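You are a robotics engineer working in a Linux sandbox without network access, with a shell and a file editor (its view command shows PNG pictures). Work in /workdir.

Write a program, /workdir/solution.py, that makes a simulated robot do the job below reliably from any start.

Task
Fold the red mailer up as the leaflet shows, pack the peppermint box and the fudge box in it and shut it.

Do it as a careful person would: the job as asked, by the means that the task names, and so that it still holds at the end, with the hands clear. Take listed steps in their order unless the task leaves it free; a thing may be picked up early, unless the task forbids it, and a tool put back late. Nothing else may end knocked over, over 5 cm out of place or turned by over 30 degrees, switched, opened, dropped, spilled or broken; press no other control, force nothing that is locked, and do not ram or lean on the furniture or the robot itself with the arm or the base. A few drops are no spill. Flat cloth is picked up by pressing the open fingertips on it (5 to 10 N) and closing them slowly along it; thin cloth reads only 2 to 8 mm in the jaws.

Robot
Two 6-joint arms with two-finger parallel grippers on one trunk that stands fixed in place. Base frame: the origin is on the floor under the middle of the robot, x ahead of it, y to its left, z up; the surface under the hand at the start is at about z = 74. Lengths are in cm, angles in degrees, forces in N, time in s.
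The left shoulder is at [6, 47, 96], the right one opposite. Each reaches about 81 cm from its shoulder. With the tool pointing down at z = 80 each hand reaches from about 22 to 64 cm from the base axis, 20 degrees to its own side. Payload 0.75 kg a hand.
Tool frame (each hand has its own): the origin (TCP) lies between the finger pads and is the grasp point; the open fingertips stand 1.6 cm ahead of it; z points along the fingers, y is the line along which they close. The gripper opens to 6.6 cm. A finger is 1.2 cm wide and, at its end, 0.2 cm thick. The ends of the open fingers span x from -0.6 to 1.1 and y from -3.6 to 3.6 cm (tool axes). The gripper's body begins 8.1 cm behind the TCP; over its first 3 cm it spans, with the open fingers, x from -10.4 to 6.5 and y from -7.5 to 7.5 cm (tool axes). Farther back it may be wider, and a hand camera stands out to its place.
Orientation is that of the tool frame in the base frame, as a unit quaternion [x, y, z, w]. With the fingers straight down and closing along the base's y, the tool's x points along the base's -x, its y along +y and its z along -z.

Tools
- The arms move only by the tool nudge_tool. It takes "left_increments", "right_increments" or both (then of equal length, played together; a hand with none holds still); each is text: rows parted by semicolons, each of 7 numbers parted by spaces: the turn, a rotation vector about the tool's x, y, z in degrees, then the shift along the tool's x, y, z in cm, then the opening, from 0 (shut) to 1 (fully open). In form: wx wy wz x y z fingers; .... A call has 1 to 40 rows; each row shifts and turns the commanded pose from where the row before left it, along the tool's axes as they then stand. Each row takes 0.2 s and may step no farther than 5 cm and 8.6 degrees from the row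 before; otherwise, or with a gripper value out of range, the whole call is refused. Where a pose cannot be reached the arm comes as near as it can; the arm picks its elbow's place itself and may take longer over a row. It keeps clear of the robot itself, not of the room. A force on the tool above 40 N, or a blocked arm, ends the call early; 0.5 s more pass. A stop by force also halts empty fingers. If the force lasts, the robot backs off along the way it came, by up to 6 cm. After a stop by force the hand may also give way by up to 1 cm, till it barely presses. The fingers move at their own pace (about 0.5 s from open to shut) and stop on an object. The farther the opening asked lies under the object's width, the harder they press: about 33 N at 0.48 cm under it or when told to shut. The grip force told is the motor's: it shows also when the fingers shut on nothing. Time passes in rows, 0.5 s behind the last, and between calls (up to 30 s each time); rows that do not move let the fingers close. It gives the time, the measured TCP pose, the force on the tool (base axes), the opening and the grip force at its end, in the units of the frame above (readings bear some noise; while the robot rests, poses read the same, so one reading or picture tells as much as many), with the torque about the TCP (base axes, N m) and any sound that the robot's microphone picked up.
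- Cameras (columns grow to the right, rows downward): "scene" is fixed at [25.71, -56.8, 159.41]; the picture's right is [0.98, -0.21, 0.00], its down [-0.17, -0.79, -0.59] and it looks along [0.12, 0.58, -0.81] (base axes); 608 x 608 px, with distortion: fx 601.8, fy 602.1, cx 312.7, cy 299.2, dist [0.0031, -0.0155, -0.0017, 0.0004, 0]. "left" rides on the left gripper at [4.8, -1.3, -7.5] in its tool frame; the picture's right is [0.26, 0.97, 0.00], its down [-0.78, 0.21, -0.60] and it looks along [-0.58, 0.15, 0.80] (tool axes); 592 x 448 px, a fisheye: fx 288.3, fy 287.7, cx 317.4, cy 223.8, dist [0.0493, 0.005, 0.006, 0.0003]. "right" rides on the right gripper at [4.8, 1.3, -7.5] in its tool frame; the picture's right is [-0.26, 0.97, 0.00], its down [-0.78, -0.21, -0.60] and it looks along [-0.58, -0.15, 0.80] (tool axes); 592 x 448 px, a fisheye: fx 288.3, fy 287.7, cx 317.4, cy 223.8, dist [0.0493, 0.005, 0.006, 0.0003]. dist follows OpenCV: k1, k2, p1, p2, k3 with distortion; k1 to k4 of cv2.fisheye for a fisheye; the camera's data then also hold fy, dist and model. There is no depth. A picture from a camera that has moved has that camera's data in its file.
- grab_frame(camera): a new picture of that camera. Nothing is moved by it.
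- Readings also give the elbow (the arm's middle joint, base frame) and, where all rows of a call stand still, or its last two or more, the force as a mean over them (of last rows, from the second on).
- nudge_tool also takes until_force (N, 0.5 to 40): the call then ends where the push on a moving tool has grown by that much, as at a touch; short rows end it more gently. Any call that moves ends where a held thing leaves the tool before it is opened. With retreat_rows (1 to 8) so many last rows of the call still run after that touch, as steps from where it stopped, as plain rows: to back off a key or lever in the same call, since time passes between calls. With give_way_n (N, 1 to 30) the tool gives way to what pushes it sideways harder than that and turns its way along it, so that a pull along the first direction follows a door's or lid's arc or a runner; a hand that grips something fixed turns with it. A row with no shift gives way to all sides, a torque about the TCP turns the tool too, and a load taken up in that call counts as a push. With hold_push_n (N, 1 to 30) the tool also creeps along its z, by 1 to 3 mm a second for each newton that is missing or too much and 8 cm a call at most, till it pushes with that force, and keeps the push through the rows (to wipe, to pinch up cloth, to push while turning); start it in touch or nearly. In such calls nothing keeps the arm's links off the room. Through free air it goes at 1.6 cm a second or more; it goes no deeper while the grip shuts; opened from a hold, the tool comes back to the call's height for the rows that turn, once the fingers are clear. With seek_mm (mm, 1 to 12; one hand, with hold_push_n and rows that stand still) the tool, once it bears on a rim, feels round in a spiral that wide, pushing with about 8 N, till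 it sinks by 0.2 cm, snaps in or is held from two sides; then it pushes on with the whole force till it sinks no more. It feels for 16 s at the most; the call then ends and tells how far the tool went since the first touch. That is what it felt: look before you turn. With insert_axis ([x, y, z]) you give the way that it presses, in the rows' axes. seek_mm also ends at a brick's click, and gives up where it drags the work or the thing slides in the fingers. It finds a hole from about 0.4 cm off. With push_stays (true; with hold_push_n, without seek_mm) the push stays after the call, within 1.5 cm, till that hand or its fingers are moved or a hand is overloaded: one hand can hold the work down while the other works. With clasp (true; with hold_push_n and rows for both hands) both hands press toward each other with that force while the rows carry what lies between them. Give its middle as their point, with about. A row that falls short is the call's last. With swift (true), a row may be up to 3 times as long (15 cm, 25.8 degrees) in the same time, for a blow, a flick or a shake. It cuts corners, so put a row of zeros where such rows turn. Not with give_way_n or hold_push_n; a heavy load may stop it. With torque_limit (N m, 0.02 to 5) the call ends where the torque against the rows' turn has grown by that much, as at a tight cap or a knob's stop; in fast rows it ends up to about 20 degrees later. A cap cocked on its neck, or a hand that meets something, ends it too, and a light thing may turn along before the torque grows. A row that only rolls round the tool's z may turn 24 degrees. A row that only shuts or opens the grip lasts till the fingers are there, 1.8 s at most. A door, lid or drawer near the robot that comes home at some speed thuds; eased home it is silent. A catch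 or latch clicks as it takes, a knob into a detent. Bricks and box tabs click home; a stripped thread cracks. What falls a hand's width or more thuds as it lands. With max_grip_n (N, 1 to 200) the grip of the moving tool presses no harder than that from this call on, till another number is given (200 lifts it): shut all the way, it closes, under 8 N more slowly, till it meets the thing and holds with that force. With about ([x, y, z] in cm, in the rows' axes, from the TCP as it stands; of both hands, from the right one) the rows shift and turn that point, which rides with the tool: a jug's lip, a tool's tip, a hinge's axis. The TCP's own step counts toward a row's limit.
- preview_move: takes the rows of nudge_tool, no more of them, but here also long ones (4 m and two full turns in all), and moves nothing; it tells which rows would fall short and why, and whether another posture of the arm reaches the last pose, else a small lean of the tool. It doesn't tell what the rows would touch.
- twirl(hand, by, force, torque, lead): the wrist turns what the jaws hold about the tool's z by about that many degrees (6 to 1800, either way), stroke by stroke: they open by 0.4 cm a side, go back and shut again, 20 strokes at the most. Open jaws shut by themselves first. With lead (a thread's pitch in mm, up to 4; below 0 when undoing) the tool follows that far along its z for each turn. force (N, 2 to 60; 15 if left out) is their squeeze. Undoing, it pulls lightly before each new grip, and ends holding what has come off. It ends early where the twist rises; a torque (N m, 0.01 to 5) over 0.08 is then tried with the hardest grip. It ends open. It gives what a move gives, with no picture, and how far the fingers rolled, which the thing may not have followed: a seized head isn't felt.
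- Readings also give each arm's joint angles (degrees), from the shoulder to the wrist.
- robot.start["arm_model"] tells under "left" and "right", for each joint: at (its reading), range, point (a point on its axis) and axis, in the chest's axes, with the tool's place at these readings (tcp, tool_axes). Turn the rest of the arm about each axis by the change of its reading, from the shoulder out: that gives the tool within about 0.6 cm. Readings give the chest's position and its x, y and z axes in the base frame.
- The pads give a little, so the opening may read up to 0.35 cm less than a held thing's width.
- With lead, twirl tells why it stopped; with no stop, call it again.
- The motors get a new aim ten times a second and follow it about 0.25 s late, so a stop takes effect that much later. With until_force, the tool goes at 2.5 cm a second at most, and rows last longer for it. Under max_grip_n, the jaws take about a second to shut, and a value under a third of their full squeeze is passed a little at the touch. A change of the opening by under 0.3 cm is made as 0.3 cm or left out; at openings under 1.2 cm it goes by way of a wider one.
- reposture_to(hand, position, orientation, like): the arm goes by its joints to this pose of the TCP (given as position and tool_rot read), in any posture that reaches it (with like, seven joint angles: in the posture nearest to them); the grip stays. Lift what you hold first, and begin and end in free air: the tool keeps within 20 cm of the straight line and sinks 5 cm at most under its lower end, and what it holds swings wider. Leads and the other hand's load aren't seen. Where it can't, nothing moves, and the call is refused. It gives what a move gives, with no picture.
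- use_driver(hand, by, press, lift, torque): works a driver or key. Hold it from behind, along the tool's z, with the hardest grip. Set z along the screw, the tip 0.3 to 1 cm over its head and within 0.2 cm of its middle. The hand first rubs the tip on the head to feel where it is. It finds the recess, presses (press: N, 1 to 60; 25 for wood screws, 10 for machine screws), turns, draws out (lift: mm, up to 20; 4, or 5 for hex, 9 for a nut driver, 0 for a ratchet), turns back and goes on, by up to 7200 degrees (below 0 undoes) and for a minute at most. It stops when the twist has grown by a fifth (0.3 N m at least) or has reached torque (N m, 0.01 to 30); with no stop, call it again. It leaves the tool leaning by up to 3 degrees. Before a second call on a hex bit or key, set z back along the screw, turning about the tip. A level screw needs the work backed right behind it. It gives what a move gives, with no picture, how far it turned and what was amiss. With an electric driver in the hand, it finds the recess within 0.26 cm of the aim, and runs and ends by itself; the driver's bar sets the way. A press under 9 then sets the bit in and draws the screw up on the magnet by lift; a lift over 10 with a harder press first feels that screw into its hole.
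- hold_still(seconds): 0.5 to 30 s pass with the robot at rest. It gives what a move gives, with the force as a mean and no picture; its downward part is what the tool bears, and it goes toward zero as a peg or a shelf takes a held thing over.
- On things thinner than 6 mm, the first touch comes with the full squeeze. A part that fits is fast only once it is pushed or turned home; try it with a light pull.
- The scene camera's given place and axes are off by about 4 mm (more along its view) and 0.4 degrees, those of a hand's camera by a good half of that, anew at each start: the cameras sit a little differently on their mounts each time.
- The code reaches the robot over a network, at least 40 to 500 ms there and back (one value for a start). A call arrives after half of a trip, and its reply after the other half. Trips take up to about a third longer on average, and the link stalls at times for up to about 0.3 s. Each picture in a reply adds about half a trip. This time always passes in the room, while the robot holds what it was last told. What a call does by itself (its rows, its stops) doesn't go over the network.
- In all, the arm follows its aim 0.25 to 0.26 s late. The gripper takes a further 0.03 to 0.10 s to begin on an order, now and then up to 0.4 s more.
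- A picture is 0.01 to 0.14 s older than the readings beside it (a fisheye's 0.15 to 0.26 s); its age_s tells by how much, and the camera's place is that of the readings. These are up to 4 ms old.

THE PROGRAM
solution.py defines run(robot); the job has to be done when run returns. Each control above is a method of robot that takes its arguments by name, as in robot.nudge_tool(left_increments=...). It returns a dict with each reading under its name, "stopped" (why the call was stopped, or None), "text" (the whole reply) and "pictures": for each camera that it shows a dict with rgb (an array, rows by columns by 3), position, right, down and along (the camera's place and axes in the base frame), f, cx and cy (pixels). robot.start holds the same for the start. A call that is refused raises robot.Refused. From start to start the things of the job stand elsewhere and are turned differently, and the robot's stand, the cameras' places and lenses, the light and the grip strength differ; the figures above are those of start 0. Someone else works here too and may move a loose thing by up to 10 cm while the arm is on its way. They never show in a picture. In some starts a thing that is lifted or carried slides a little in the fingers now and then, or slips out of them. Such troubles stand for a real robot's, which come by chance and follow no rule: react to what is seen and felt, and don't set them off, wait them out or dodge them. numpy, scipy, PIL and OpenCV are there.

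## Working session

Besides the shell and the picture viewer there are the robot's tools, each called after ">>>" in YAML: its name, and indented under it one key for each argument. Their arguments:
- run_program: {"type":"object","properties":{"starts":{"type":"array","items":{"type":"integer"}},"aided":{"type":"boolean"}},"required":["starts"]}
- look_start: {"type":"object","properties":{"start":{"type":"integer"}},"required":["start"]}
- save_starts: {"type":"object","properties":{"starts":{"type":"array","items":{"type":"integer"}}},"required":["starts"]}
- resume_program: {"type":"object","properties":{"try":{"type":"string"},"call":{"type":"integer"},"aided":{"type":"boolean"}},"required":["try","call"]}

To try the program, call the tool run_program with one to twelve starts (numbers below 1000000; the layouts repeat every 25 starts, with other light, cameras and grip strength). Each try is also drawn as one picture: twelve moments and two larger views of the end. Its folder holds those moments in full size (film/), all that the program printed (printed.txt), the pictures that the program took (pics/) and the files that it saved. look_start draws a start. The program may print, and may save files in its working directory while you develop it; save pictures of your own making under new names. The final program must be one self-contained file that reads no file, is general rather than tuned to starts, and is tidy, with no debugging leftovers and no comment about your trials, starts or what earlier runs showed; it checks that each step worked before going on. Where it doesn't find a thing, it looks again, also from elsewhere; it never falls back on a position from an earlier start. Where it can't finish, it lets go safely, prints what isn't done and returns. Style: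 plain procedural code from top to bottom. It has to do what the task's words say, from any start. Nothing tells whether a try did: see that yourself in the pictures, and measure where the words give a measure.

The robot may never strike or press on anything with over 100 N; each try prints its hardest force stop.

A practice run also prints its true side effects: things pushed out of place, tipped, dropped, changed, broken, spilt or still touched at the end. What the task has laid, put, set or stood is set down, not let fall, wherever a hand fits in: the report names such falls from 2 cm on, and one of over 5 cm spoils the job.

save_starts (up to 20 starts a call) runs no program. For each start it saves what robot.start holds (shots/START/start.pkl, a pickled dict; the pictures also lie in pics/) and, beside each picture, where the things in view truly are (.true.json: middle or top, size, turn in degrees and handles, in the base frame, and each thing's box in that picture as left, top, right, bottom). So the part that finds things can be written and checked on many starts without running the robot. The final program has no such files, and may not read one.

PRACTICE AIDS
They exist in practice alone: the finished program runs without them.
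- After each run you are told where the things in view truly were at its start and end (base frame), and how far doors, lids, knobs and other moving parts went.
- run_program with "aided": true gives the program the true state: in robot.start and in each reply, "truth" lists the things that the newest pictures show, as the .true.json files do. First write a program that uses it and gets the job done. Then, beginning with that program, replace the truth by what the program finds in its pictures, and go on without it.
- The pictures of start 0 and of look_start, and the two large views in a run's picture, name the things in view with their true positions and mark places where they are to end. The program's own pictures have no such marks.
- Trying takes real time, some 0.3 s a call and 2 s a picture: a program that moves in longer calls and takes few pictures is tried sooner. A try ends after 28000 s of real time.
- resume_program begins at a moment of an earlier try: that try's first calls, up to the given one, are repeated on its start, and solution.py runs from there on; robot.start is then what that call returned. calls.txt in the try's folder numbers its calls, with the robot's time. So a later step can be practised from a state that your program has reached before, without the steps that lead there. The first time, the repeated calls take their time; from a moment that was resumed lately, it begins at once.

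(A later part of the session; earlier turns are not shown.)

```bash
cd /workdir && cat src/a_kin.py src/b_move.py src/d_survey.py src/e_hold.py
```

```text
"""Folds the red mailer as its leaflet shows, packs the peppermint box and the fudge box in it and shuts it.

Lengths are in cm and forces in N. Crease angles and the leans of a hand are in degrees, other angles in radians.
The dict S holds what is known of the robot, the mailer and the sweets.
"""
import cv2
import numpy as np
from scipy.ndimage import map_coordinates
from scipy.spatial.transform import Rotation as Rot

A = np.array
RAD = np.pi / 180
UP = A([0., 0, 1])
HANDS = ('left', 'right')
SIDE = {'left': 1, 'right': -1}
S = {}


class Trouble(Exception):
    """A step could not be done."""


def tried(step, *args):
    """Runs a step; False if the step says so or runs into trouble."""
    try:
        return step(*args) is not False
    except Trouble as trouble:
        print('Hindered: %s.' % trouble)
        note('RETRY', step.__name__, trouble)
        return False


def other(hand):
    return HANDS[1 - HANDS.index(hand)]


# ---------------------------------------------------------------- arm geometry
UPPER, FORE, WRIST, BEND = 30.594, 30.0, 19.95, np.arctan2(6, 30)
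TIP, JAW = 1.6, 3.3


def unit(v):
    return A(v, float) / np.linalg.norm(v)


def rx(a):
    return A([[1, 0, 0], [0, np.cos(a), -np.sin(a)], [0, np.sin(a), np.cos(a)]])


def ry(a):
    return A([[np.cos(a), 0, np.sin(a)], [0, 1, 0], [-np.sin(a), 0, np.cos(a)]])


def rz(a):
    return A([[np.cos(a), -np.sin(a), 0], [np.sin(a), np.cos(a), 0], [0, 0, 1]])


def turn_of(R):
    return Rot.from_matrix(R).as_rotvec()


def turned(w):
    return Rot.from_rotvec(w).as_matrix()


def chain(hand, q):
    """TCP, tool axes, and a point and the axis of each joint."""
    s, shoulder = SIDE[hand], S['shoulder'][hand]
    R1 = rz(-s * q[0])
    elbow = shoulder + UPPER * (R1 @ ry(q[1] + BEND))[:, 2]
    R3 = R1 @ ry(q[1] + q[2])
    wrist = elbow + FORE * R3[:, 2]
    R4 = R3 @ rz(-s * q[3])
    R = R4 @ ry(q[4]) @ rz(-s * q[5])
    points = A([shoulder, shoulder, elbow, wrist, wrist, wrist])
    axes = A([[0, 0, -s], R1[:, 1], R1[:, 1], -s * R3[:, 2], R4[:, 1], -s * R[:, 2]])
    return wrist + WRIST * R[:, 2], R, points, axes


def jacobian(hand, q, point):
    points, axes = chain(hand, q)[2:]
    return np.vstack([np.cross(axes, point - points).T, axes.T])


def joints_for(hand, p, R):
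    """Joint angles for a TCP pose, elbow up and wrist bent forward; the arm is straight if it cannot reach."""
    s = SIDE[hand]
    w = p - WRIST * R[:, 2] - S['shoulder'][hand]
    d = np.clip(np.linalg.norm(w), 1, UPPER + FORE - 0.01)
    swing, slope = np.arctan2(w[1], w[0]), np.arctan2(np.hypot(w[0], w[1]), w[2])
    upper = slope - np.arccos((UPPER ** 2 + d * d - FORE ** 2) / (2 * UPPER * d))
    fore = slope + np.arccos((FORE ** 2 + d * d - UPPER ** 2) / (2 * FORE * d))
    W = (rz(swing) @ ry(fore)).T @ R
    return A([-s * swing, upper - BEND, fore - upper + BEND, -s * np.arctan2(W[1, 2], W[0, 2]),
              np.arccos(np.clip(W[2, 2], -1, 1)), -s * np.arctan2(W[2, 1], -W[2, 0])])


# ---------------------------------------------------------------- moving
# A stance is (point between the fingertips, tool axes, opening, push) in the mailer's frame:
# origin under the middle of its floor, u toward the lid, v to the left, z up.
STIFFNESS = A([280, 430, 700, 90, 180, 50]) / RAD
LOWEST, HIGHEST = A([-170, -100, 20, -170, 7, -170]) * RAD, A([170, 68, 172, 170, 122, 170]) * RAD
LAG_UP = A([0.2, 0.7, 0.5, 0.2, 0.25, 0.2]) * RAD
LAG_DOWN = A([-0.2, -1.15, -0.55, -0.3, -0.28, -0.15]) * RAD
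DOWN = np.diag([-1., 1, -1])


def read_pose(hand):
    r = S['reading']
    return A(r[hand + '_position'], float), Rot.from_quat(r[hand + '_tool_rot']).as_matrix()


def read_joints(hand):
    return joints_for(hand, *read_pose(hand))


def width(hand):
    return S['reading'][hand + '_width']


def set_up(robot):
    start = robot.start
    S.update(robot=robot, reading=dict(start), origin=A([0., 0, 74]), axes=np.eye(3), shoulder={}, arm={},
             scene_shift=np.zeros(6), fold=dict.fromkeys(PANELS, 0), sweets={}, clicks=0)
    for hand in HANDS:
        S['shoulder'][hand] = A(start['arm_model'][hand]['point'][1]) + np.round(start['chest position'], 1)
        S['arm'][hand] = dict(offset=np.zeros(6), mount=np.zeros(6), up=LAG_UP.copy(), down=LAG_DOWN.copy(),
                              opening=1.0)
    take_readings_as_aim()


def take_readings_as_aim():
    for hand in HANDS:
        S['arm'][hand].update(sent=read_pose(hand), aim=read_joints(hand), driven=read_joints(hand), way=np.zeros(6),
                              push=np.zeros(3))


def stance_of(hand, q):
    arm = S['arm'][hand]
    p, R = chain(hand, q + arm['offset'])[:2]
    return S['axes'].T @ (p + TIP * R[:, 2] - S['origin']), S['axes'].T @ R, arm['opening'], arm['push']


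def where(hand):
    return stance_of(hand, read_joints(hand))


def aimed(hand):
    return stance_of(hand, S['arm'][hand]['aim'])


def motor_angles(hand, p, R):
    R = S['axes'] @ R
    q = joints_for(hand, S['origin'] + S['axes'] @ p - TIP * R[:, 2], R) - S['arm'][hand]['offset']
    if np.any(q < LOWEST) or np.any(q > HIGHEST):
        note('posture', np.round(q / RAD))
        raise Trouble('the %s arm cannot take the posture needed' % hand)
    return q


def row_to(hand, q, opening, push):
    """The row that takes the joints to q, led by their friction and by the wanted push."""
    arm = S['arm'][hand]
    p, R = chain(hand, q)[:2]
    bend = jacobian(hand, q, p + TIP * R[:, 2])[:3].T @ (S['axes'] @ push) / STIFFNESS
    arm['way'] = np.clip(arm['way'] + (q + bend - arm['driven']) / (0.06 * RAD), -1, 1)
    lead = arm['down'] + (arm['up'] - arm['down']) * (arm['way'] + 1) / 2
    p, R = chain(hand, q + lead + bend)[:2]
    p0, R0 = arm['sent']
    w, d = turn_of(R0.T @ R), R0.T @ (p - p0)
    w, d = w / max(1, np.linalg.norm(w) / (8.4 * RAD)), d / max(1, np.linalg.norm(d) / 4.9)
    arm.update(sent=(p0 + R0 @ d, R0 @ turned(w)), aim=q, driven=q + bend, opening=opening, push=push)
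    return ' '.join('%.4f' % x for x in (*w / RAD, *d, np.clip(opening, 0, 1)))


def heed(reply):
    """Keeps a reply's readings and counts the clicks heard."""
    S['reading'].update(reply)
    S['clicks'] += (reply.get('heard') or '').count('click')
    note_heard(reply)
    return reply


def wait(seconds):
    heed(S['robot'].hold_still(seconds=seconds))


def send(rows, **options):
    """Plays rows. False if the arm fell short or a held thing left it; being blocked is trouble."""
    for first in range(0, max(map(len, rows.values())), 40):
        increments = {hand + '_increments': ';'.join(rows[hand][first:first + 40]) for hand in rows}
        reply = heed(S['robot'].nudge_tool(**increments, **options))
        note_call(reply, rows)
        if reply['stopped'] or 'out of reach' in reply['text']:
            take_readings_as_aim()
            if reply['stopped'] and 'left the tool' not in reply['stopped']:
                raise Trouble('an arm was blocked')
            return False
    return True


def between(hand, a, b, t):
    """Joint angles part of the way from a to b: the wrist turns evenly while the fingertips go straight."""
    point = (1 - t) * stance_of(hand, a)[0] + t * stance_of(hand, b)[0]
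    q = a + t * (b - a)
    for _ in range(3):
        tip = stance_of(hand, q)[0]
        q[:3] += np.linalg.solve(jacobian(hand, q, S['origin'] + S['axes'] @ tip)[:3, :3], S['axes'] @ (point - tip))
    return q


def move_together(paths, step=2.5, squeeze=None):
    """Takes each hand through its list of stances, all of one length, by at most step cm a row."""
    angles = {hand: [S['arm'][hand]['aim']] + [motor_angles(hand, *st[:2]) for st in paths[hand]] for hand in paths}
    paths = {hand: [aimed(hand)] + paths[hand] for hand in paths}
    rows = {hand: [] for hand in paths}
    for leg in range(max(map(len, paths.values())) - 1):
        n = int(np.ceil(max(max(np.linalg.norm(paths[hand][leg + 1][0] - paths[hand][leg][0]) / step, 0.5,
                                np.linalg.norm(angles[hand][leg + 1] - angles[hand][leg]) / (5.5 * RAD))
                            for hand in paths) - 1e-6))
        for hand in paths:
            a, b = paths[hand][leg:leg + 2]
            for t in np.arange(1, n + 1) / n:
                q = between(hand, *angles[hand][leg:leg + 2], t)
                rows[hand].append(row_to(hand, q, a[2] + t * (b[2] - a[2]), a[3] + t * (b[3] - a[3])))
    return send(rows, **({} if squeeze is None else {'max_grip_n': squeeze}))


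def move(hand, *path, **options):
    return move_together({hand: list(path)}, **options)


def settle(*hands, tries=0):
    """In free air: relearns each joint's lag and, so many times, closes what is left of the way."""
    for attempt in range(tries + 1):
        rows = {}
        for hand in hands:
            arm, q = S['arm'][hand], read_joints(hand)
            miss = arm['aim'] - q
            lag = joints_for(hand, *arm['sent']) - q
            clipped = (lag < LAG_DOWN - 1.2 * RAD) | (lag > LAG_UP + 1.2 * RAD)
            if clipped.any():
                lag = np.where(clipped, np.clip(lag, arm['down'], arm['up']), lag)
                arm['sent'] = chain(hand, q + lag)[:2]
            for key, sign in (('up', 1), ('down', -1)):
                arm[key] = arm[key] + (sign * arm['way'] > 0.99) * 0.8 * np.clip(lag - arm[key], -0.01, 0.01)
            if np.linalg.norm(where(hand)[0] - aimed(hand)[0]) > 0.08 and attempt < tries:
                arm['way'] = np.where(np.abs(miss) > 0.04 * RAD, np.sign(miss), arm['way'] * 0.9)
                rows[hand] = [row_to(hand, arm['aim'], arm['opening'], arm['push'])]
        if not rows:
            return
        send(rows)


# ---------------------------------------------------------------- stances
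def tool(z, y):
    """Tool axes with the fingers along z, closing as nearly along y as can be."""
    z = unit(z)
    y = unit(A(y) - z * (A(y) @ z))
    return np.stack([np.cross(y, z), y, z], 1)


def leaning(hand, lean, swing=0, roll=0):
    """Tool axes leaning in from the hand's own side, swung forward about z and rolled about the fingers."""
    s = SIDE[hand]
    return rz(s * swing * RAD) @ rx(-s * lean * RAD) @ DOWN @ rz(-s * roll * RAD)


def stance(point, R, opening=0.0, finger=0, push=(0, 0, 0)):
    """The stance that has the tip of one finger (+1, -1 along the tool's y; 0: between them) at point."""
    return A(point, float) - finger * JAW * opening * R[:, 1], R, opening, A(push, float)


def from_base(point, R, opening):
    """The stance for a point given by the base's x and y and the height over the table."""
    return stance(S['axes'].T @ (A(point) - [*S['origin'][:2], 0]), S['axes'].T @ R, opening)


def shifted(st, by, push=(0, 0, 0), opening=None):
    return st[0] + by, st[1], st[2] if opening is None else opening, A(push, float)


def drawn_back(st, by, opening=None):
    return shifted(st, -by * st[1][:, 2], opening=opening)


def pivoted(st, pivot, R):
    return pivot + R @ (st[0] - pivot), R @ st[1], st[2], st[3]


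def pressing(hand, force):
    """The stance that stays where the hand is and presses down."""
    return (*where(hand)[:3], -force * UP)


# ---------------------------------------------------------------- finding the mailer
# A viewpoint is u, v (to the hand's own side), z, and the hand's lean, swing and roll in the base frame.
OVER_BLANK, OVER_FRONT, OVER_CORNER, BESIDE = (5, 13, 14, 20), (-6, 5, 16, 12), (-6, 13, 16, 20), (-1, 17, 9, 55)
SURVEY = ((0, 13, 22, 15, 0, 0), (6, 12, 12, 25, 25, 40), (-2, 14, 9, 20, -10, 90), (2, 18, 8, 45, -25, 30),
          (9, 16, 10, 20, 0, -25), (0, 10, 11, 15, 60, 0), (1, 14, 14, 40, -30, 80))


def viewing(hand, u, v, z, *lean):
    return stance((u, SIDE[hand] * v, z), S['axes'].T @ leaning(hand, *lean), 1)


def survey_views():
    """Pictures of the flat blank from many postures of both hands."""
    views = []
    for u, v, z, *lean in SURVEY:
        x, y = (S['origin'] + u * S['axes'][:, 0])[:2]
        if tried(move_together, {hand: [from_base((x, y + SIDE[hand] * v, z), leaning(hand, *lean), 1)]
                                 for hand in HANDS}, 3.5):
            settle(*HANDS)
            views += look(*HANDS)
    return [view for view in views + look('scene') if match_blank(view)]


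def survey():
    """Finds the flat blank and calibrates the arms and cameras on its outline."""
    views = [prepared(picture, name) for name, picture in S['robot'].start['pictures'].items()]
    for x in (30, 38, 26, 34):
        if find_blank(views) > 0.45:
            views = survey_views()
            keep('survey', views)
            if len(views) >= 9 and calibrate(views) >= max(9, len(views) - 2):
                return
        note('RETRY survey', len(views))
        move_together({hand: [from_base((x, SIDE[hand] * 16, 27), DOWN, 1)] for hand in HANDS}, step=3.5)
        views = look('scene', *HANDS)
    raise Trouble('the mailer is not to be seen')


def angles_of(crease, *angles):
    return [{crease: angle} for angle in angles]


def refit(views, creases, choices):
    """Takes the best of each list of choices, then fits place and creases; False if the pictures disagree."""
    place = mailer_place()
    for fit in (fit_roughly, fit_mailer):
        scan(views, *choices)
        fit(views)
    scan(views, *choices)
    fold, agreeing = dict(S['fold']), fit_mailer(views, creases)
    agreement = agreeing.sum() / (len(agreeing) + 10)
    belief('fit %.2f' % agreement); keep('fit', views)
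    if agreement > (0.75 if fold['front'] == 0 else 0.52):
        return True
    note('RETRY fit', agreement)
    place_mailer(*place)
    S['fold'] = fold
    return False


def check(hand, creases=(), *choices):
    """Brings the held mailer's place and creases up to date with what one hand sees from where it is."""
    settle(hand)
    return refit(look(hand), creases, choices)


def locate(hands, viewpoint, creases=(), *choices):
    """Looks for the loose mailer where it was; if it is not there, more widely and from higher up."""
    for attempt in range(5):
        tried(move_together, {hand: [shifted(viewing(hand, *viewpoint), 1.5 * attempt * UP)] for hand in hands}, 3.5)
        settle(*hands)
        views, before = look(*hands), mailer_place()
        if not refit(views, creases, choices):
            fit_widely(views + look('scene'))
        elif np.linalg.norm((mailer_place() - before)[:2]) < 4:
            return views
    raise Trouble('the mailer is not to be seen')


# ---------------------------------------------------------------- holding and shifting the mailer
def set_grip(hand, opening, squeeze=200):
    return move(hand, shifted(aimed(hand), 0, opening=opening), squeeze=squeeze)


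def pinches(hand, layers):
    """Whether one layer of card, or a double one, is between the shut fingers."""
    return 0.08 < width(hand) < 0.45 if layers == 1 else 0.5 < width(hand) < 1.1


def pinch(hand, grip, layers, opening=0.8):
    """Comes at a grip along the fingers and shuts them; tells whether the card is in them."""
    move(hand, drawn_back(grip, 4, opening), drawn_back(grip, 0, opening), step=1.2)
    settle(hand, tries=1)
    move(hand, grip, squeeze=200)
    state('pinched')
    return pinches(hand, layers)


def back_off(hand, by, opening=0.8):
    set_grip(hand, opening)
    move(hand, drawn_back(aimed(hand), by), step=1.2)


def withdraw(*hands):
    """Lets go and leaves the mailer, wherever a step broke off."""
    for hand in hands:
        tried(back_off, hand, 6, np.clip(width(hand) / (2 * JAW) + 0.2, 0.7, 1))
        here = aimed(hand)
        tried(move, hand, shifted(here, [0, SIDE[hand] * 2, max(14 - here[0][2], 0)], opening=1))


def stand_by(*hands):
    """Raises the hands and takes them to their own sides."""
    move_together({hand: [shifted(aimed(hand), max(16 - aimed(hand)[0][2], 0) * UP, opening=1),
                          from_base((28, SIDE[hand] * 35, 20), DOWN, 1)] for hand in hands}, step=3.5, squeeze=200)


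def press_down(stances, force):
    """Sets shut fingertips down on their points from above and keeps them pressed there."""
    for height, step in ((1.2, 2.5), (0.45, 0.3), (-0.1, 0.1)):
        move_together({hand: [shifted(st, height * UP)] for hand, st in stances.items()}, step=step)
    move_together({hand: [pressing(hand, force)] for hand in stances}, step=0.05)


def set_down(hand, force):
    """Lowers what is held until the table bears it."""
    for _ in range(3):
        move(hand, pressing(hand, force), step=0.1)


def lift_off(*hands, by=3):
    move_together({hand: [shifted(where(hand), 0), shifted(where(hand), UP)] for hand in hands}, step=0.5)
    move_together({hand: [shifted(aimed(hand), (by - 1) * UP)] for hand in hands})


def hold_down(hand, u, v, lean):
    st = stance([u, v, CARD + 0.1], leaning(hand, lean, 0, 90))
    move(hand, shifted(st, 8 * UP))
    press_down({hand: st}, 8)


def carried(st, place):
    """A stance as it will be when the mailer has been taken to a place (x, y, angle)."""
    R = S['axes'].T @ rz(place[2])
    return S['axes'].T @ (A([*place[:2], S['origin'][2]]) - S['origin']) + R @ st[0], R @ st[1], st[2], R @ st[3]


def drag(goal):
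    """Slides the flat mailer toward a place under two fingertips."""
    u, v = (8.5, 12.3) if S['fold']['left back ear'] + S['fold']['right back ear'] < 10 else (2, 12.5)
    press_down({hand: stance([u, SIDE[hand] * v, CARD + 0.05], S['axes'].T @ leaning(hand, 25)) for hand in HANDS}, 7)
    places = np.linspace(mailer_place(), goal, 6)[1:]
    move_together({hand: [(carried(aimed(hand), place)[0], *aimed(hand)[1:]) for place in places] for hand in HANDS},
                  step=0.8)
    lift_off(*HANDS)
    place_mailer(*goal)


def is_at(place, slack):
    return np.all(np.abs(mailer_place() - place) < slack * A([0.8, 1.2, 2.5 * RAD]))


def drag_to(place, slack):
    for attempt in range(6):
        if is_at(place, slack + attempt / 3):
            return
        if not tried(drag, place):
            withdraw(*HANDS)
        locate(HANDS, OVER_BLANK)
    raise Trouble('the mailer does not slide')


def wall_grip(hand, u, z, lean, opening=0.0):
    """The stance that pinches a double side wall, leaning back and with its bulky side away from the lid."""
    return stance([u, SIDE[hand] * EAR, z], ry(-lean * RAD) @ leaning(hand, 0, 0, 180), opening)


def take_wall(hand, u=-1.2, z=4, lean=34):
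    grip = wall_grip(hand, u, z, lean)
    for attempt in range(3):
        move(hand, drawn_back(grip, 7, 0.6))
        if tried(pinch, hand, grip, 2, 0.6):
            return
        withdraw(hand)
        locate([hand], OVER_CORNER)
    raise Trouble('the %s side wall cannot be taken' % hand)


def carry_to(hand, place):
    """Takes the mailer, held by a wall, to another place just above the table; tells whether it is still held."""
    path = [carried(shifted(aimed(hand), 0.4 * UP), key) for key in np.linspace(mailer_place(), place, 6)]
    move(hand, *path, shifted(path[-1], -0.4 * UP), step=0.7)
    place_mailer(*place)
    return pinches(hand, 2)


def fetch(hand, viewpoint, place, slack):
    """Makes sure that the folded mailer stands at a place, and leaves the hand at a viewpoint."""
    for attempt in range(4):
        locate([hand], viewpoint, ('lid',))
        if is_at(place, slack + attempt / 2):
            return
        take_wall(hand)
        tried(carry_to, hand, place)
        back_off(hand, 8)
    raise Trouble('the mailer cannot be brought within reach')
```

```bash
cd /workdir && cat src/g_shut.py src/h_run.py src/dev.py exp.py
```

```text
# ---------------------------------------------------------------- the flap and the wings
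# The flap is left short of square, so that its spring holds it against the front wall and keeps the lid down.
FLAP_BENT = 68


def push_front_wall(hand):
    """Pushes the front wall upright, so that it will bear on the flap."""
    s = SIDE[hand]
    before = stance((-8, s * 3.5, 4.5), leaning(hand, 25, 0, 90), 0.75, -s)
    move(hand, shifted(before, [-0.5, s * 4, 8]), before)
    settle(hand, tries=1)
    move(hand, shifted(before, [2.1, 0, 0]), step=0.3)
    state('front pushed')
    move(hand, before, shifted(before, [0, s * 4, 8]))
    S['fold']['front'] = 90


def flap_grip(hand, angle):
    """The stance that pinches the tuck flap from the side."""
    s = SIDE[hand]
    R = tool((-np.sin(25 * RAD), -s * np.cos(25 * RAD), 0), (0, 0, s))
    return riding('flap', stance((26, s * 6.4, CARD / 2), R), flap=angle, lid=0)


def overfold_flap(hand):
    start = S['fold']['flap']
    if not pinch(hand, flap_grip(hand, start), 1):
        return False
    move(hand, *[flap_grip(hand, angle) for angle in np.linspace(start, 125, 22)[1:]], step=0.5)
    state('turned')
    wait(15)
    held = pinches(hand, 1)
    move(hand, *[flap_grip(hand, angle) for angle in np.linspace(125, FLAP_BENT, 9)[1:]], step=0.5)
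    return held


def fold_flap(hand):
    """While the other hand holds the mailer: squares the front wall, and bends the flap till it stays bent."""
    take_wall(other(hand))
    push_front_wall(hand)
    move(hand, stance((-2, SIDE[hand] * 20, 20), leaning(hand, 40), 1))
    for attempt in range(4):
        move(hand, drawn_back(flap_grip(hand, S['fold']['flap']), 9, 1))
        check(hand, ('lid', 'flap'), angles_of('flap', 0, 20, 35, 50, FLAP_BENT))
        if S['fold']['lid'] + S['fold']['flap'] > FLAP_BENT - 11:
            return
        if tried(overfold_flap, hand):
            S['fold']['flap'] = FLAP_BENT
        back_off(hand, 8, 0.6)
    raise Trouble('the flap does not fold')


def on_lid(hand, v):
    return on_panel('lid', (17.4, SIDE[hand] * v, CARD / 2))


def wing_sweep(hand):
    lid = on_lid(hand, 0)
    return [stance(lid + [u, SIDE[hand] * v, 0], leaning(hand, 58, 0, 90), 0.9, SIDE[hand])
            for u, v in ((2.9, 12.8), (0.2, 12.8), (-2.5, 12.2), (-4, 10), (-4.1, 7.5), (-3.2, 5.6))]


def hold_lid(hand):
    grip = stance(on_lid(hand, 6.8), leaning(hand, 58, 0, 90))
    for attempt in range(3):
        move(hand, shifted(drawn_back(grip, 13, 1), [-3, 0, 0]), drawn_back(grip, 11, 0.8))
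        if tried(pinch, hand, grip, 1):
            return
        note('RETRY lid')
        back_off(hand, 11)
        locate([hand], BESIDE, ('lid', 'flap'))
    raise Trouble('the lid cannot be taken')


def clamp_wing(hand):
    s, path = SIDE[hand], wing_sweep(hand)
    for attempt in range(3):
        move(hand, shifted(path[2], [0, s * 9, 4]), shifted(path[0], [0, s * 6, 3]))
        settle(hand)
        if tried(sweep_and_clamp, hand, path, on_lid(hand, 5.2) - [0.25, 0, 0]):
            return
        note('RETRY wing')
        back_off(hand, 10)
    raise Trouble('the %s wing does not fold' % hand)


def leave_wing(hand):
    move(hand, *wing_sweep(hand)[:2:-1], step=0.6)
    move(hand, shifted(aimed(hand), [0, SIDE[hand] * 8, 4]))
    S['fold'][hand + ' wing'] = 100


def fold_wings(hand):
    """Each wing is folded while the other hand steadies the lid."""
    helper = other(hand)
    back_off(helper, 8)
    move(helper, shifted(aimed(helper), [0, SIDE[helper] * 8, 2]))
    hold_lid(helper)
    clamp_wing(hand)
    back_off(helper, 10, 0.9)
    clamp_wing(helper)
    leave_wing(hand)
    leave_wing(helper)


# ---------------------------------------------------------------- shutting
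SHUTTING_PLACE = A([37.6, 0, 0])
HIGH_BESIDE = -4, 18, 22, 30


def ridge_grip(hand, lid, flap=112, gap=3.5, press=0):
    """The stance with the front fingertip on the flap and the rear one behind the lid, either side of their crease."""
    R = ry(-max(lid - 25, -15) * RAD) @ leaning(hand, 25, 0, -90)
    point = on_panel('flap', (26.2, SIDE[hand] * 1.5, -0.1), lid=lid, flap=flap)
    return stance(point, R, gap / (2 * JAW), -SIDE[hand], -press * UP)


def tuck_in(hand):
    """Squeezes lid and flap together at their crease, swings the flap in behind the front wall and lets it go."""
    s, lid = SIDE[hand], max(S['fold']['lid'], 0)
    first = ridge_grip(hand, lid, S['fold']['flap'], 5.6)
    move(hand, viewing(hand, *HIGH_BESIDE), shifted(first, [-3, s * 3, 6]), shifted(first, 3 * UP))
    move(hand, first, ridge_grip(hand, lid + 2, 95, 5), ridge_grip(hand, lid + 6, 105, 4.4, 2), step=0.5)
    move(hand, ridge_grip(hand, lid + 10, 110, 3.9, 3), step=0.3)
    swing = [shifted(ridge_grip(hand, angle), 0, -4 * UP, 0) for angle in np.linspace(lid + 10, 69, 17)]
    move(hand, swing[0], squeeze=10)
    state('squeezed')
    if not (1.8 < width(hand) < 4.2 and move(hand, *swing[1:], step=0.4)):
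        return False
    state('swung')
    point, R = where(hand)[:2]
    rear = point + s * width(hand) / 2 * R[:, 1]
    S['arm'][hand]['opening'] = width(hand) / (2 * JAW)

    def rear_finger(z, lean, opening, push):
        return stance([*rear[:2], z], ry(-lean * RAD) @ leaning(hand, 25, 0, -90), opening, s, -push * UP)
    move(hand, *[rear_finger(rear[2], *key, 2) for key in ((34, 0.58), (22, 0.7), (10, 0.8))], step=0.3, squeeze=200)
    state('opened')
    move(hand, rear_finger(6.7, 10, 0.8, 2), rear_finger(6.5, 10, 0.8, 8), step=0.2)
    state('pressed')
    wait(30)
    lift_off(hand, by=8)


def press_lid(hand):
    """Presses a nearly shut lid home."""
    st = stance((-3.5, 0, 6.6), leaning(hand, 20))
    move(hand, shifted(st, 7 * UP))
    move(hand, shifted(st, 2.5 * UP))
    move(hand, st, step=0.25)
    move(hand, pressing(hand, 10), step=0.05)
    wait(30)
    lift_off(hand, by=8)


def shut(hand):
    """Tucks the flap in and presses the lid down, until the lid is seen to stay shut."""
    S['fold'].update(front=90, back=90)
    ajar = [{'lid': lid, 'flap': FLAP_BENT if lid < 60 else 90} for lid in (*range(0, 60, 6), *range(63, 91, 3))]
    for attempt in range(6):
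        locate(HANDS, BESIDE, ('lid',), ajar)
        state('lid seen %.0f' % S['fold']['lid'])
        if S['fold']['lid'] > 87:
            return
        if S['fold']['lid'] < 25 and not is_at(SHUTTING_PLACE, 1):
            stand_by(other(hand))
            fetch(hand, BESIDE, SHUTTING_PLACE, 1)
            locate(HANDS, BESIDE, ('lid',), ajar)
        if not tried(tuck_in if S['fold']['lid'] < 58 else press_lid, hand):
            withdraw(hand)
        move(hand, viewing(hand, *HIGH_BESIDE))
    raise Trouble('the lid does not stay shut')


# ---------------------------------------------------------------- the job
STEPS = (('finding the mailer', survey),
         ('making room', clear_room),
         ('laying the blank out', lay_out),
         ('folding the left back ear', fold_back_ear, 'left'),
         ('folding the right back ear', fold_back_ear, 'right'),
         ('raising the front wall', fold_front_wall),
         ('raising the back wall', stand_back_wall, 'left'),
         ('locking the right side wall', fold_side, 'right', keep_back_wall),
         ('folding the left front ear', hand_over, 'right'),
         ('locking the left side wall', fold_side, 'left', keep_side_wall),
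         ('setting the mailer out', set_out_for_packing, 'right'),
         ('packing the peppermint box', pack, 'peppermint box', CARD),
         ('packing the fudge box', pack, 'fudge box', CARD + SWEETS['peppermint box'][0][2]),
         ('folding the flap', fold_flap, 'left'),
         ('folding the wings', fold_wings, 'left'),
         ('shutting the lid', shut, 'left'))


def let_go():
    """Sets down a box that is still held, lets go of the mailer and takes the hands clear."""
    for hand in HANDS:
        for name in SWEETS:
            if aimed(hand)[2] == 0 and holds(hand, name):
                tried(take_back, hand, name)
    withdraw(*HANDS)
    tried(stand_by, *HANDS)


def run(robot):
    set_up(robot)
    for number, (_, step, *args) in enumerate(STEPS):
        try:
            step(*args)
        except (Trouble, robot.Refused) as trouble:
            let_go()
            print('Stopped: %s. Not done: %s.' % (trouble, ', '.join(left[0] for left in STEPS[number:])))
            return
    tried(stand_by, *HANDS)
    print('The mailer is folded, packed and shut.')
import os, pickle, glob, time
SH={'red mailer front wall':'F','red mailer back wall':'B','red mailer lid':'L','red mailer tuck flap':'T'}
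for s_,a_ in(('left','l'),('right','r')):
    for n_,b_ in (('front ear','fe'),('back ear','be'),('outer wall','o'),('wall top','t'),('inner wall','i'),('lid wing','w')): SH[f'red mailer {s_} {n_}']=a_+b_
np.set_printoptions(precision=2,suppress=True,linewidth=200)
def note(*a):
    with open('log.txt','a') as f: print(*a,file=f)
def note_heard(reply):
    if reply.get('heard'): note('HEARD',S['robot'].n,reply['heard'])
def state(tag,hands=HANDS,grab=True):
    s=''
    if grab: heed(S['robot'].grab_frame(camera='scene'))
    for t in sorted(S['reading'].get('truth',[]),key=lambda t:SH.get(t['name'],'')):
        if t['name']=='red mailer':
            p=S['axes'].T@(A(t['centre'])-S['origin']); s=f"M({p[0]:.1f},{p[1]:.1f},{p[2]:.1f},y{t['yaw']+90-mailer_place()[2]/RAD:.0f},t{t['tilt']:.0f}) "+s
        elif t['name'].endswith(' box') and S.get('boxes',1):
            p=S['axes'].T@(A(t['centre'])-S['origin'])
            if S.get('boxes',1)==1: s+=f"{t['name'][0]}({t['centre'][0]},{t['centre'][1]},{p[2]:.1f},y{t['yaw']:.0f},t{t['tilt']:.0f}) "
            else: s+=f"{t['name'][0]}({p[0]:.1f},{p[1]:.1f},{p[2]:.1f},y{t['yaw']-mailer_place()[2]/RAD:.0f},t{t['tilt']:.0f}) "
        elif t['name'] in SH and abs(t['now'])>0.9 and not (S.get('quiet') and SH[t['name']][-1] in 'eoti'): s+=f"{SH[t['name']]}={t['now']:.0f} "
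    for h in hands:
        p=where(h)[0]; e=p-aimed(h)[0]; f=S['axes'].T@A(S['reading'][h+'_wrist_force'])
        s+=f"|{h[0]} {p[0]:.1f},{p[1]:.1f},{p[2]:.1f} e{e[0]:.1f},{e[1]:.1f},{e[2]:.1f} f{np.linalg.norm(f):.0f} "
        if S['arm'][h]['opening']<0.05 and S['reading'][h+'_width']>0.05 or abs(S['arm'][h]['opening']*6.6-S['reading'][h+'_width'])>.2: s+=f"w{S['reading'][h+'_width']:.2f} "
    note(tag,s)
class Counter:
    def __init__(self,robot,n): self.r=robot; self.n=n; self.start=robot.start; self.Refused=robot.Refused
    def __getattr__(self,k):
        def f(**kw):
            self.n+=1; return getattr(self.r,k)(**kw)
        return f
NAMES='survey sweets layout ear1 ear2 front back side1 ear4 side2 setout pack1 pack2 flap wings shut'.split()
def run(robot):
    first=0
    if robot.start['clock']>0:
        t0=robot.start['clock']; me=os.getcwd().split('_')[-1]; best=None
        for f in sorted(glob.glob('/workdir/runs/*_%s/ck_*.pkl'%me))[::-1]:
            dt=abs(float(f.split('ck_')[1][:-4])-t0)
            if dt>4: continue
            c=pickle.load(open(f,'rb')); dp=sum(np.linalg.norm(A(c['S']['reading'][h+'_position'])-robot.start[h+'_position']) for h in HANDS)
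            if dp<2 and (best is None or dp+0.2*dt<best[0]-1e-6): best=(dp+0.2*dt,f,c)
        if best is None: raise SystemExit('no checkpoint')
        d=best[2]; note('from',best[1][14:],'%.2f'%best[0]); d['S']['reading'].update({k:v for k,v in robot.start.items() if k!='pictures'})
        S.update(d['S']); S['robot']=Counter(robot,d['n']); S['bad']=0; first=NAMES.index(d['name'])+1
    else: set_up(Counter(robot,0))
    for name,(_,step,*args) in list(zip(NAMES,STEPS))[first:]:
        S['boxes']={'sweets':1,'pack1':2,'pack2':2,'shut':2}.get(name,0); S['quiet']=NAMES.index(name)>10
        try: step(*args)
        except Trouble as e:
            note('TROUBLE',name,e); state('at trouble'); let_go(); return
        look('scene'); wait(0.5); S['reading'].pop('pictures',None)
        pickle.dump(dict(S={k:v for k,v in S.items() if k!='robot'},n=S['robot'].n,name=name),open('ck_%.1f.pkl'%S['reading']['clock'],'wb'))
        state('== %s done, call %d, t=%.0f'%(name,S['robot'].n,S['reading']['clock']),grab=False)
        bad=judge(name)
        if bad:
            note('BAD',name,bad); S['bad']=S.get('bad',0)+1
            if S['bad']>=3: return
        if name==STOP: return
    stand_by(*HANDS)
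STOP=None
WANT={'ear1':dict(lbe=(84,110)),'ear2':dict(rbe=(84,110)),'front':dict(F=(82,96)),'back':dict(B=(85,90.5),rfe=(84,112)),
 'side1':dict(rt=(76,99),ri=(80,104)),'ear4':dict(lfe=(84,112),lbe=(84,112)),'side2':dict(lt=(76,99),li=(80,104)),
 'flap':dict(T=(58,80),F=(87,92)),'wings':dict(lw=(90,106),rw=(90,106)),'shut':dict(L=(86,94),T=(84,96))}
def judge(name):
    T={SH.get(t['name'],t['name']):t.get('now',t) for t in S['reading'].get('truth',[])}; out=''
    for k,(a,b) in WANT.get(name,{}).items():
        if k in T and not a<=T[k]<=b: out+=f'{k}={T[k]:.0f} '
    if 'red mailer' in T and name not in('sweets','setout'):
        t=T['red mailer']; p=S['axes'].T@(A(t['centre'])-S['origin']); y=t['yaw']+90-mailer_place()[2]/RAD
        if np.hypot(*p[:2])>1.8 or abs(y)>6 or t['tilt']>6: out+='M(%.1f,%.1f,y%.0f,t%.0f) '%(*p[:2],y,t['tilt'])
    return out

MY={'front':'F','back':'B','lid':'L','flap':'T'}
for s_,a_ in(('left','l'),('right','r')):
    for n_,b_ in (('front ear','fe'),('back ear','be'),('outer','o'),('top','t'),('inner','i'),('wing','w')): MY[f'{s_} {n_}']=a_+b_
def belief(tag):
    tf=true_fold(); m=[t for t in S['reading'].get('truth',[]) if t['name']=='red mailer']
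    e=''
    if m: p=S['axes'].T@(A(m[0]['centre'])-S['origin']); e='M(%.1f,%.1f,y%.0f)'%(*p[:2],m[0]['yaw']+90-mailer_place()[2]/RAD)
    note(tag,np.round(mailer_place()/[1,1,RAD],1),e,' '.join(f'{MY[k]}={v:.0f}/{tf.get(k,np.nan):.0f}' for k,v in S['fold'].items() if k in MY and (k in('front','back','lid','flap') and abs(v)>0.9 or abs(v-tf.get(k,v))>12)))
def true_fold():
    inv={v:k for k,v in MY.items()}
    return {inv[SH[t['name']]]:t['now'] for t in S['reading'].get('truth',[]) if t['name'] in SH}
def overlay(view,name=None):
    im=np.ascontiguousarray(view['rgb'][...,::-1]); p,R=camera_at_mailer(view)
    for q in pixels(view,(rim_points(S['fold'])[0]-p)@R):
        if np.all(np.abs(q)<2000): cv2.circle(im,(int(round(q[0])),int(round(q[1]))),0,(0,255,255),-1)
    for q in (view['edges'][1] if 'edges' in view else []): cv2.circle(im,(int(round(q[0])),int(round(q[1]))),1,(255,80,0),-1)
    if name: cv2.imwrite(name,im)
    return im
def keep(tag,views):
    pickle.dump(dict(S={k:v for k,v in S.items() if k!='robot'},views=[{k:v for k,v in w.items() if k not in('red','light','votes')} for w in views]),open('v_%s_%.0f.pkl'%(tag.replace(' ','_'),S['reading']['clock']),'wb'))
STD=set(['heard','clock','stopped','text','pictures','truth','chest position','chest axes'])
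def note_call(reply,rows):
    odd={k:v for k,v in reply.items() if k not in STD and not any(k.startswith(h+'_') or k.startswith(h+' joints allow') for h in HANDS)}
    with open('calls_log.txt','a') as f:
        print(S['robot'].n,'%.0f'%reply['clock'],{h[0]:len(r) for h,r in rows.items()},*[np.round((joints_for(h,*S['arm'][h]['sent'])-read_joints(h))/RAD,1) for h in HANDS],odd or '',file=f)
    if odd: note('ODD',S['robot'].n,odd)
STOP=None
```

```bash
cd /workdir && cat src/e_sweets.py
```

```text
# ---------------------------------------------------------------- the boxes of sweets
# Size of each box, and of its green part from the top down: a label, or the whole box.
SWEETS = {'peppermint box': ((13.5, 4.8, 1.7), (8.6, 2.6, 0)), 'fudge box': ((10.5, 5.2, 1.8), (10.5, 5.2, 1.8))}
PACKING_PLACE = A([39.5, 0, 0])
TIP_HEIGHT = 0.4


def rays(cam, uv):
    """Directions, in the camera's axes, of picture places."""
    xy = (uv - [cam['cx'], cam['cy']]) / [cam['f'], cam['fy']]
    r = np.linalg.norm(xy, axis=1) + 1e-9
    a, d = np.arctan(r), cam['dist']
    if cam['model'] == 'fisheye':
        for _ in range(8):
            a = r / (1 + a ** 2 * (d[0] + a ** 2 * (d[1] + a ** 2 * (d[2] + a ** 2 * d[3]))))
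    return np.column_stack([xy * (np.sin(a) / r)[:, None], np.cos(a)])


def green_shapes(view):
    rgb = cv2.GaussianBlur(view['rgb'].astype(np.float32), (0, 0), 0.8)
    green = (rgb[..., 1] - np.maximum(rgb[..., 0], rgb[..., 2])) / (rgb[..., 1] + 20) > 0.13
    green = cv2.morphologyEx(green.astype(np.uint8), cv2.MORPH_CLOSE, np.ones((9, 9)))
    shapes = cv2.findContours(green, cv2.RETR_EXTERNAL, cv2.CHAIN_APPROX_SIMPLE)[0]
    return [cv2.convexHull(shape)[:, 0].astype(float) for shape in shapes if cv2.contourArea(shape) > 30]


def common_part(a, b):
    """Points round the area that two outlines share."""
    points = [point for outline, border in ((a, b), (b, a))
              for point in np.linspace(outline, np.roll(outline, 1, 0), 12).reshape(-1, 2)
              if cv2.pointPolygonTest(border, point.tolist(), True) > -0.02]
    return cv2.convexHull(A(points or [[0, 0]], np.float32))


def sight(name, views, origin, axes, span):
    """The best sighting of a box lying within a span of a plane's origin: how far off its size is, and its place."""
    (_, _, height), (length, breadth, depth) = SWEETS[name]
    best = np.inf, None
    for view in views:
        p, R = camera_pose(view)
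        p, R = axes.T @ (p - origin), axes.T @ R
        for shape in green_shapes(view):
            ways = rays(view, shape) @ R.T
            if ways[:, 2].max() > -0.15:
                continue
            plan = common_part(*[(p + ways * (z - p[2]) / ways[:, 2:])[:, :2].astype(np.float32)
                                 for z in (height, height - depth)])
            if cv2.contourArea(plan) < 3:
                continue
            (x, y), sides, angle = cv2.minAreaRect(plan)
            angle = (angle + 90 * (sides[1] > sides[0])) * RAD
            ends = A([(u, v, 0) for u in (-6, -5.5, -5, 5, 5.5, 6) for v in np.linspace(-1.5, 1.5, 7)])
            red = sample(view['red'], pixels(view, (ends @ rz(angle).T + [x, y, height] - p) @ R))
            striped = 0.15 < np.mean(np.nan_to_num(red) > 0.25) < 0.8
            miss = abs(max(sides) / length - 1) + abs(min(sides) / breadth - 1) + 0.5 * (depth == 0 and not striped)
            if miss < best[0] and abs(x) < span[0] and abs(y) < span[1]:
                best = miss, A([x, y, angle])
    return best


def sight_on_table(name, views):
    miss, place = sight(name, views, A([45, 0, S['origin'][2]]), np.eye(3), (30, 62))
    return miss, None if place is None else place + [45, 0, 0]


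def search_for(name):
    """Looks over both sides of the table, from several places, till a box is seen."""
    for x, y, roll in ((28, 35, 0), (36, 42, 45), (42, 28, -40), (44, 36, 100), (30, 18, 0)):
        move_together({hand: [from_base((x, SIDE[hand] * y, 20), leaning(hand, 0, 0, roll), 1)] for hand in HANDS},
                      step=3.5, squeeze=200)
        miss, place = sight_on_table(name, look('scene', *HANDS))
        if miss < 0.45:
            return place
    raise Trouble('the %s is not to be seen' % name)


def ease(hand, st):
    """How well a stance suits the arm: below 0 it is out of reach or too near the robot's platform."""
    try:
        q = motor_angles(hand, *st[:2])
    except Trouble:
        return -9
    corners = A([(x, y, -9.7) for x in (-3, 3) for y in (-7.5, 7.5)] + [(-10.4, 0, -10), (6.5, 0, -9)])
    corners = (corners @ st[1].T + st[0]) @ S['axes'].T + S['origin']
    room = np.maximum(corners[:, 0] - 17, corners[:, 2] - 83).min() - 2.3
    return min(room / 4, (HIGHEST - q).min() / 0.15 - 0.2, (q - LOWEST).min() / 0.15 - 0.5, 1)


def sweet_grip(hand, place):
    """The tool axes that suit best to take a box across its width: in the base frame and in the box's own."""
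    options = []
    for flip in (0, np.pi):
        for along in (0, 15, -15, 30, -30):
            for across in (0, 9, -9):
                R = rz(place[2] + flip) @ rx(across * RAD) @ ry(along * RAD) @ DOWN
                room = min(ease(hand, from_base((*place[:2], z), R, 1)) for z in (0.5, 9))
                options.append((min(room, 0.7) - abs(along) / 50 - abs(across) / 20 - 5 * (room < 0), along, R))
    score, along, R = max(options, key=lambda option: option[0])
    if score < -4:
        raise Trouble('a box of sweets is out of reach')
    return R, ry(along * RAD) @ DOWN


def holds(hand, name):
    return -0.7 < width(hand) - SWEETS[name][0][1] < 0.35


def grasp(hand, name, place):
    """Takes a box that lies at a place and lifts it a little; tells whether it came along."""
    R, S['held'] = sweet_grip(hand, place)
    grip = from_base((*place[:2], TIP_HEIGHT + JAW * abs(R[2, 1])), R, 1)
    move(hand, shifted(grip, 8 * UP), shifted(grip, 3 * UP))
    settle(hand, tries=2)
    move(hand, grip, step=0.5)
    if where(hand)[0][2] > grip[0][2] + 0.6:
        return False
    set_grip(hand, 0)
    state('gripped', [hand])
    return holds(hand, name) and move(hand, shifted(grip, 3 * UP, opening=0), step=0.8) and holds(hand, name)


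def pick_up(name):
    """Finds a box, takes it and lifts it; returns the hand that holds it."""
    place = S['sweets'].pop(name, None)
    for attempt in range(10):
        if place is None:
            place = search_for(name)
        if S['fold']['front'] and np.all(np.abs((place - mailer_place()) @ S['axes'])[:2] < (FLOOR + 1, EAR + 1)):
            raise Trouble('the %s lies askew in the mailer' % name)
        hand = HANDS[int(place[1] < 0)]
        R = sweet_grip(hand, place)[0]
        move(hand, from_base(A([*place[:2], 10]) + 2.5 * R[:, 0] * [1, 1, 0], R, 1), step=3.5)
        settle(hand)
        miss, seen = sight_on_table(name, look(hand))
        note('sight', name, '%.2f' % miss, seen)
        if miss < 0.25 and np.linalg.norm(seen[:2] - place[:2]) < 2.5 and abs(np.sin(seen[2] - place[2])) < 0.3:
            if tried(grasp, hand, name, seen):
                return hand
            note('RETRY grasp')
            set_grip(hand, 1)
            move(hand, shifted(aimed(hand), 7 * UP))
        place = seen if miss < 0.25 or miss < 1 and attempt % 2 == 0 else None
    raise Trouble('the %s could not be picked up' % name)


def holding(hand, point, tilt=0):
    """The stance that has the held box's underside at a point, its length along v and its far side tilted up."""
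    options = [stance(point + TIP_HEIGHT * box[:, 2], box @ S['held'])
               for box in (ry(-tilt * RAD) @ rz(SIDE[hand] * turn * RAD) for turn in (-90, 90))]
    return options[0] if ease(hand, options[0]) > 0 else options[1]


def set_aside(hand, name):
    """Sets the held box down far out on the hand's own side; tells whether it got there."""
    spot = (49, SIDE[hand] * 42)
    there = holding(hand, from_base((*spot, 0), DOWN, 0)[0])
    done = holds(hand, name) and move(hand, shifted(there, 2.5 * UP), step=2)
    if done:
        settle(hand, tries=1)
        done = move(hand, there, step=0.4)
    set_grip(hand, 1)
    state('parked %s' % done, [hand])
    if done:
        S['sweets'][name] = A([*spot, mailer_place()[2] + np.pi / 2])
    stand_by(hand)
    return done


def in_the_way(name):
    if name not in S['sweets']:
        S['sweets'][name] = search_for(name)
    (length, breadth, _), (x, y, angle) = SWEETS[name][0], S['sweets'][name]
    rim = A([(u, v, 0) for u in np.linspace(-0.5, 0.5, 7) * length for v in (-breadth / 2, breadth / 2)])
    rim = rim @ rz(angle).T + [x, y, 0]
    return x < 28 or np.any(np.abs(rim[:, 1]) < np.where(rim[:, 0] < 48, 32, 19))


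def clear_room():
    """Moves the boxes out of the room that the folding needs."""
    for name in SWEETS:
        for attempt in range(6):
            if in_the_way(name):
                set_aside(pick_up(name), name)
        if in_the_way(name):
            raise Trouble('the %s could not be moved aside' % name)


def slid_in_hand(hand, name):
    """How far the held box's middle is from the fingers; None if it does not lie square in them."""
    point, R = where(hand)[:2]
    box = R @ S['held'].T
    origin = S['origin'] + S['axes'] @ (point - TIP_HEIGHT * box[:, 2])
    miss, seen = sight(name, look(hand), origin, S['axes'] @ box, (3.5, 2))
    note('in hand', '%.2f' % miss, seen)
    return seen[0] * box[:, 0] if miss < 0.35 else None


def lay_in(hand, name, floor, only_if_square):
    """Lays the held box in the mailer, leaning back to pass between the front wall and the upright lid."""
    tilt, u = np.interp(floor, [0.3, 2], [23, 20.5]), np.interp(floor, [0.3, 2], [2.3, 1.6])
    if not move(hand, holding(hand, A([u - 2, SIDE[hand] * 27, 3]), tilt / 2), step=2):
        return
    fetch(other(hand), BESIDE, PACKING_PLACE, 2)
    there = holding(hand, A([u, 0, floor + 1.2]), tilt)
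    over = shifted(there, [-1, 0, 7.7 - floor])
    if not (holds(hand, name) and move(hand, shifted(over, [-1, SIDE[hand] * 19, 0]), over, step=2)):
        return
    settle(hand, tries=2)
    slid = slid_in_hand(hand, name)
    state('over', [hand])
    if slid is not None:
        there, over = shifted(there, -slid), shifted(over, -slid)
    elif only_if_square:
        return
    if move(hand, over, shifted(there, [-0.4, 0, 3.5]), shifted(there, 2 * UP), shifted(there, 1.2 * UP), step=0.6):
        state('nearly down', [hand])
        move(hand, shifted(there, np.clip(aimed(hand)[0] - where(hand)[0], -1, 1)), step=0.4)
        state('down', [hand])
        set_grip(hand, (SWEETS[name][0][1] + 0.45) / (2 * JAW))
    state('opened', [hand])
    move(hand, shifted(aimed(hand), 2.5 * UP), shifted(over, 0, opening=aimed(hand)[2]), step=0.8)


def take_back(hand, name):
    """Carries a box that could not be laid in out over the side wall and sets it down."""
    here = aimed(hand)
    if abs(here[0][1]) < 20:
        above = shifted(here, [-0.5, 0, 9.5 - here[0][2]])
        move(hand, above, shifted(above, [-1, SIDE[hand] * 20 - here[0][1], 0]), step=2)
    set_aside(hand, name)


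def is_packed(hand, name, floor):
    views = locate([hand], OVER_FRONT, ('lid',))
    miss, seen = sight(name, views, S['origin'] + floor * UP, S['axes'], (5, 8))
    note('packed', '%.2f' % miss, seen)
    stand_by(*HANDS)
    return miss < 0.7


def pack(name, floor):
    """Packs a box on a floor of some height: the mailer's own, or the box under it."""
    for attempt in range(6):
        hand = pick_up(name)
        tried(lay_in, hand, name, floor, attempt < 2)
        if aimed(hand)[2] == 0 and holds(hand, name):
            take_back(hand, name)
        elif is_packed(hand, name, floor) or is_packed(other(hand), name, floor):
            return
        note('RETRY pack')
    raise Trouble('the %s could not be packed' % name)
```

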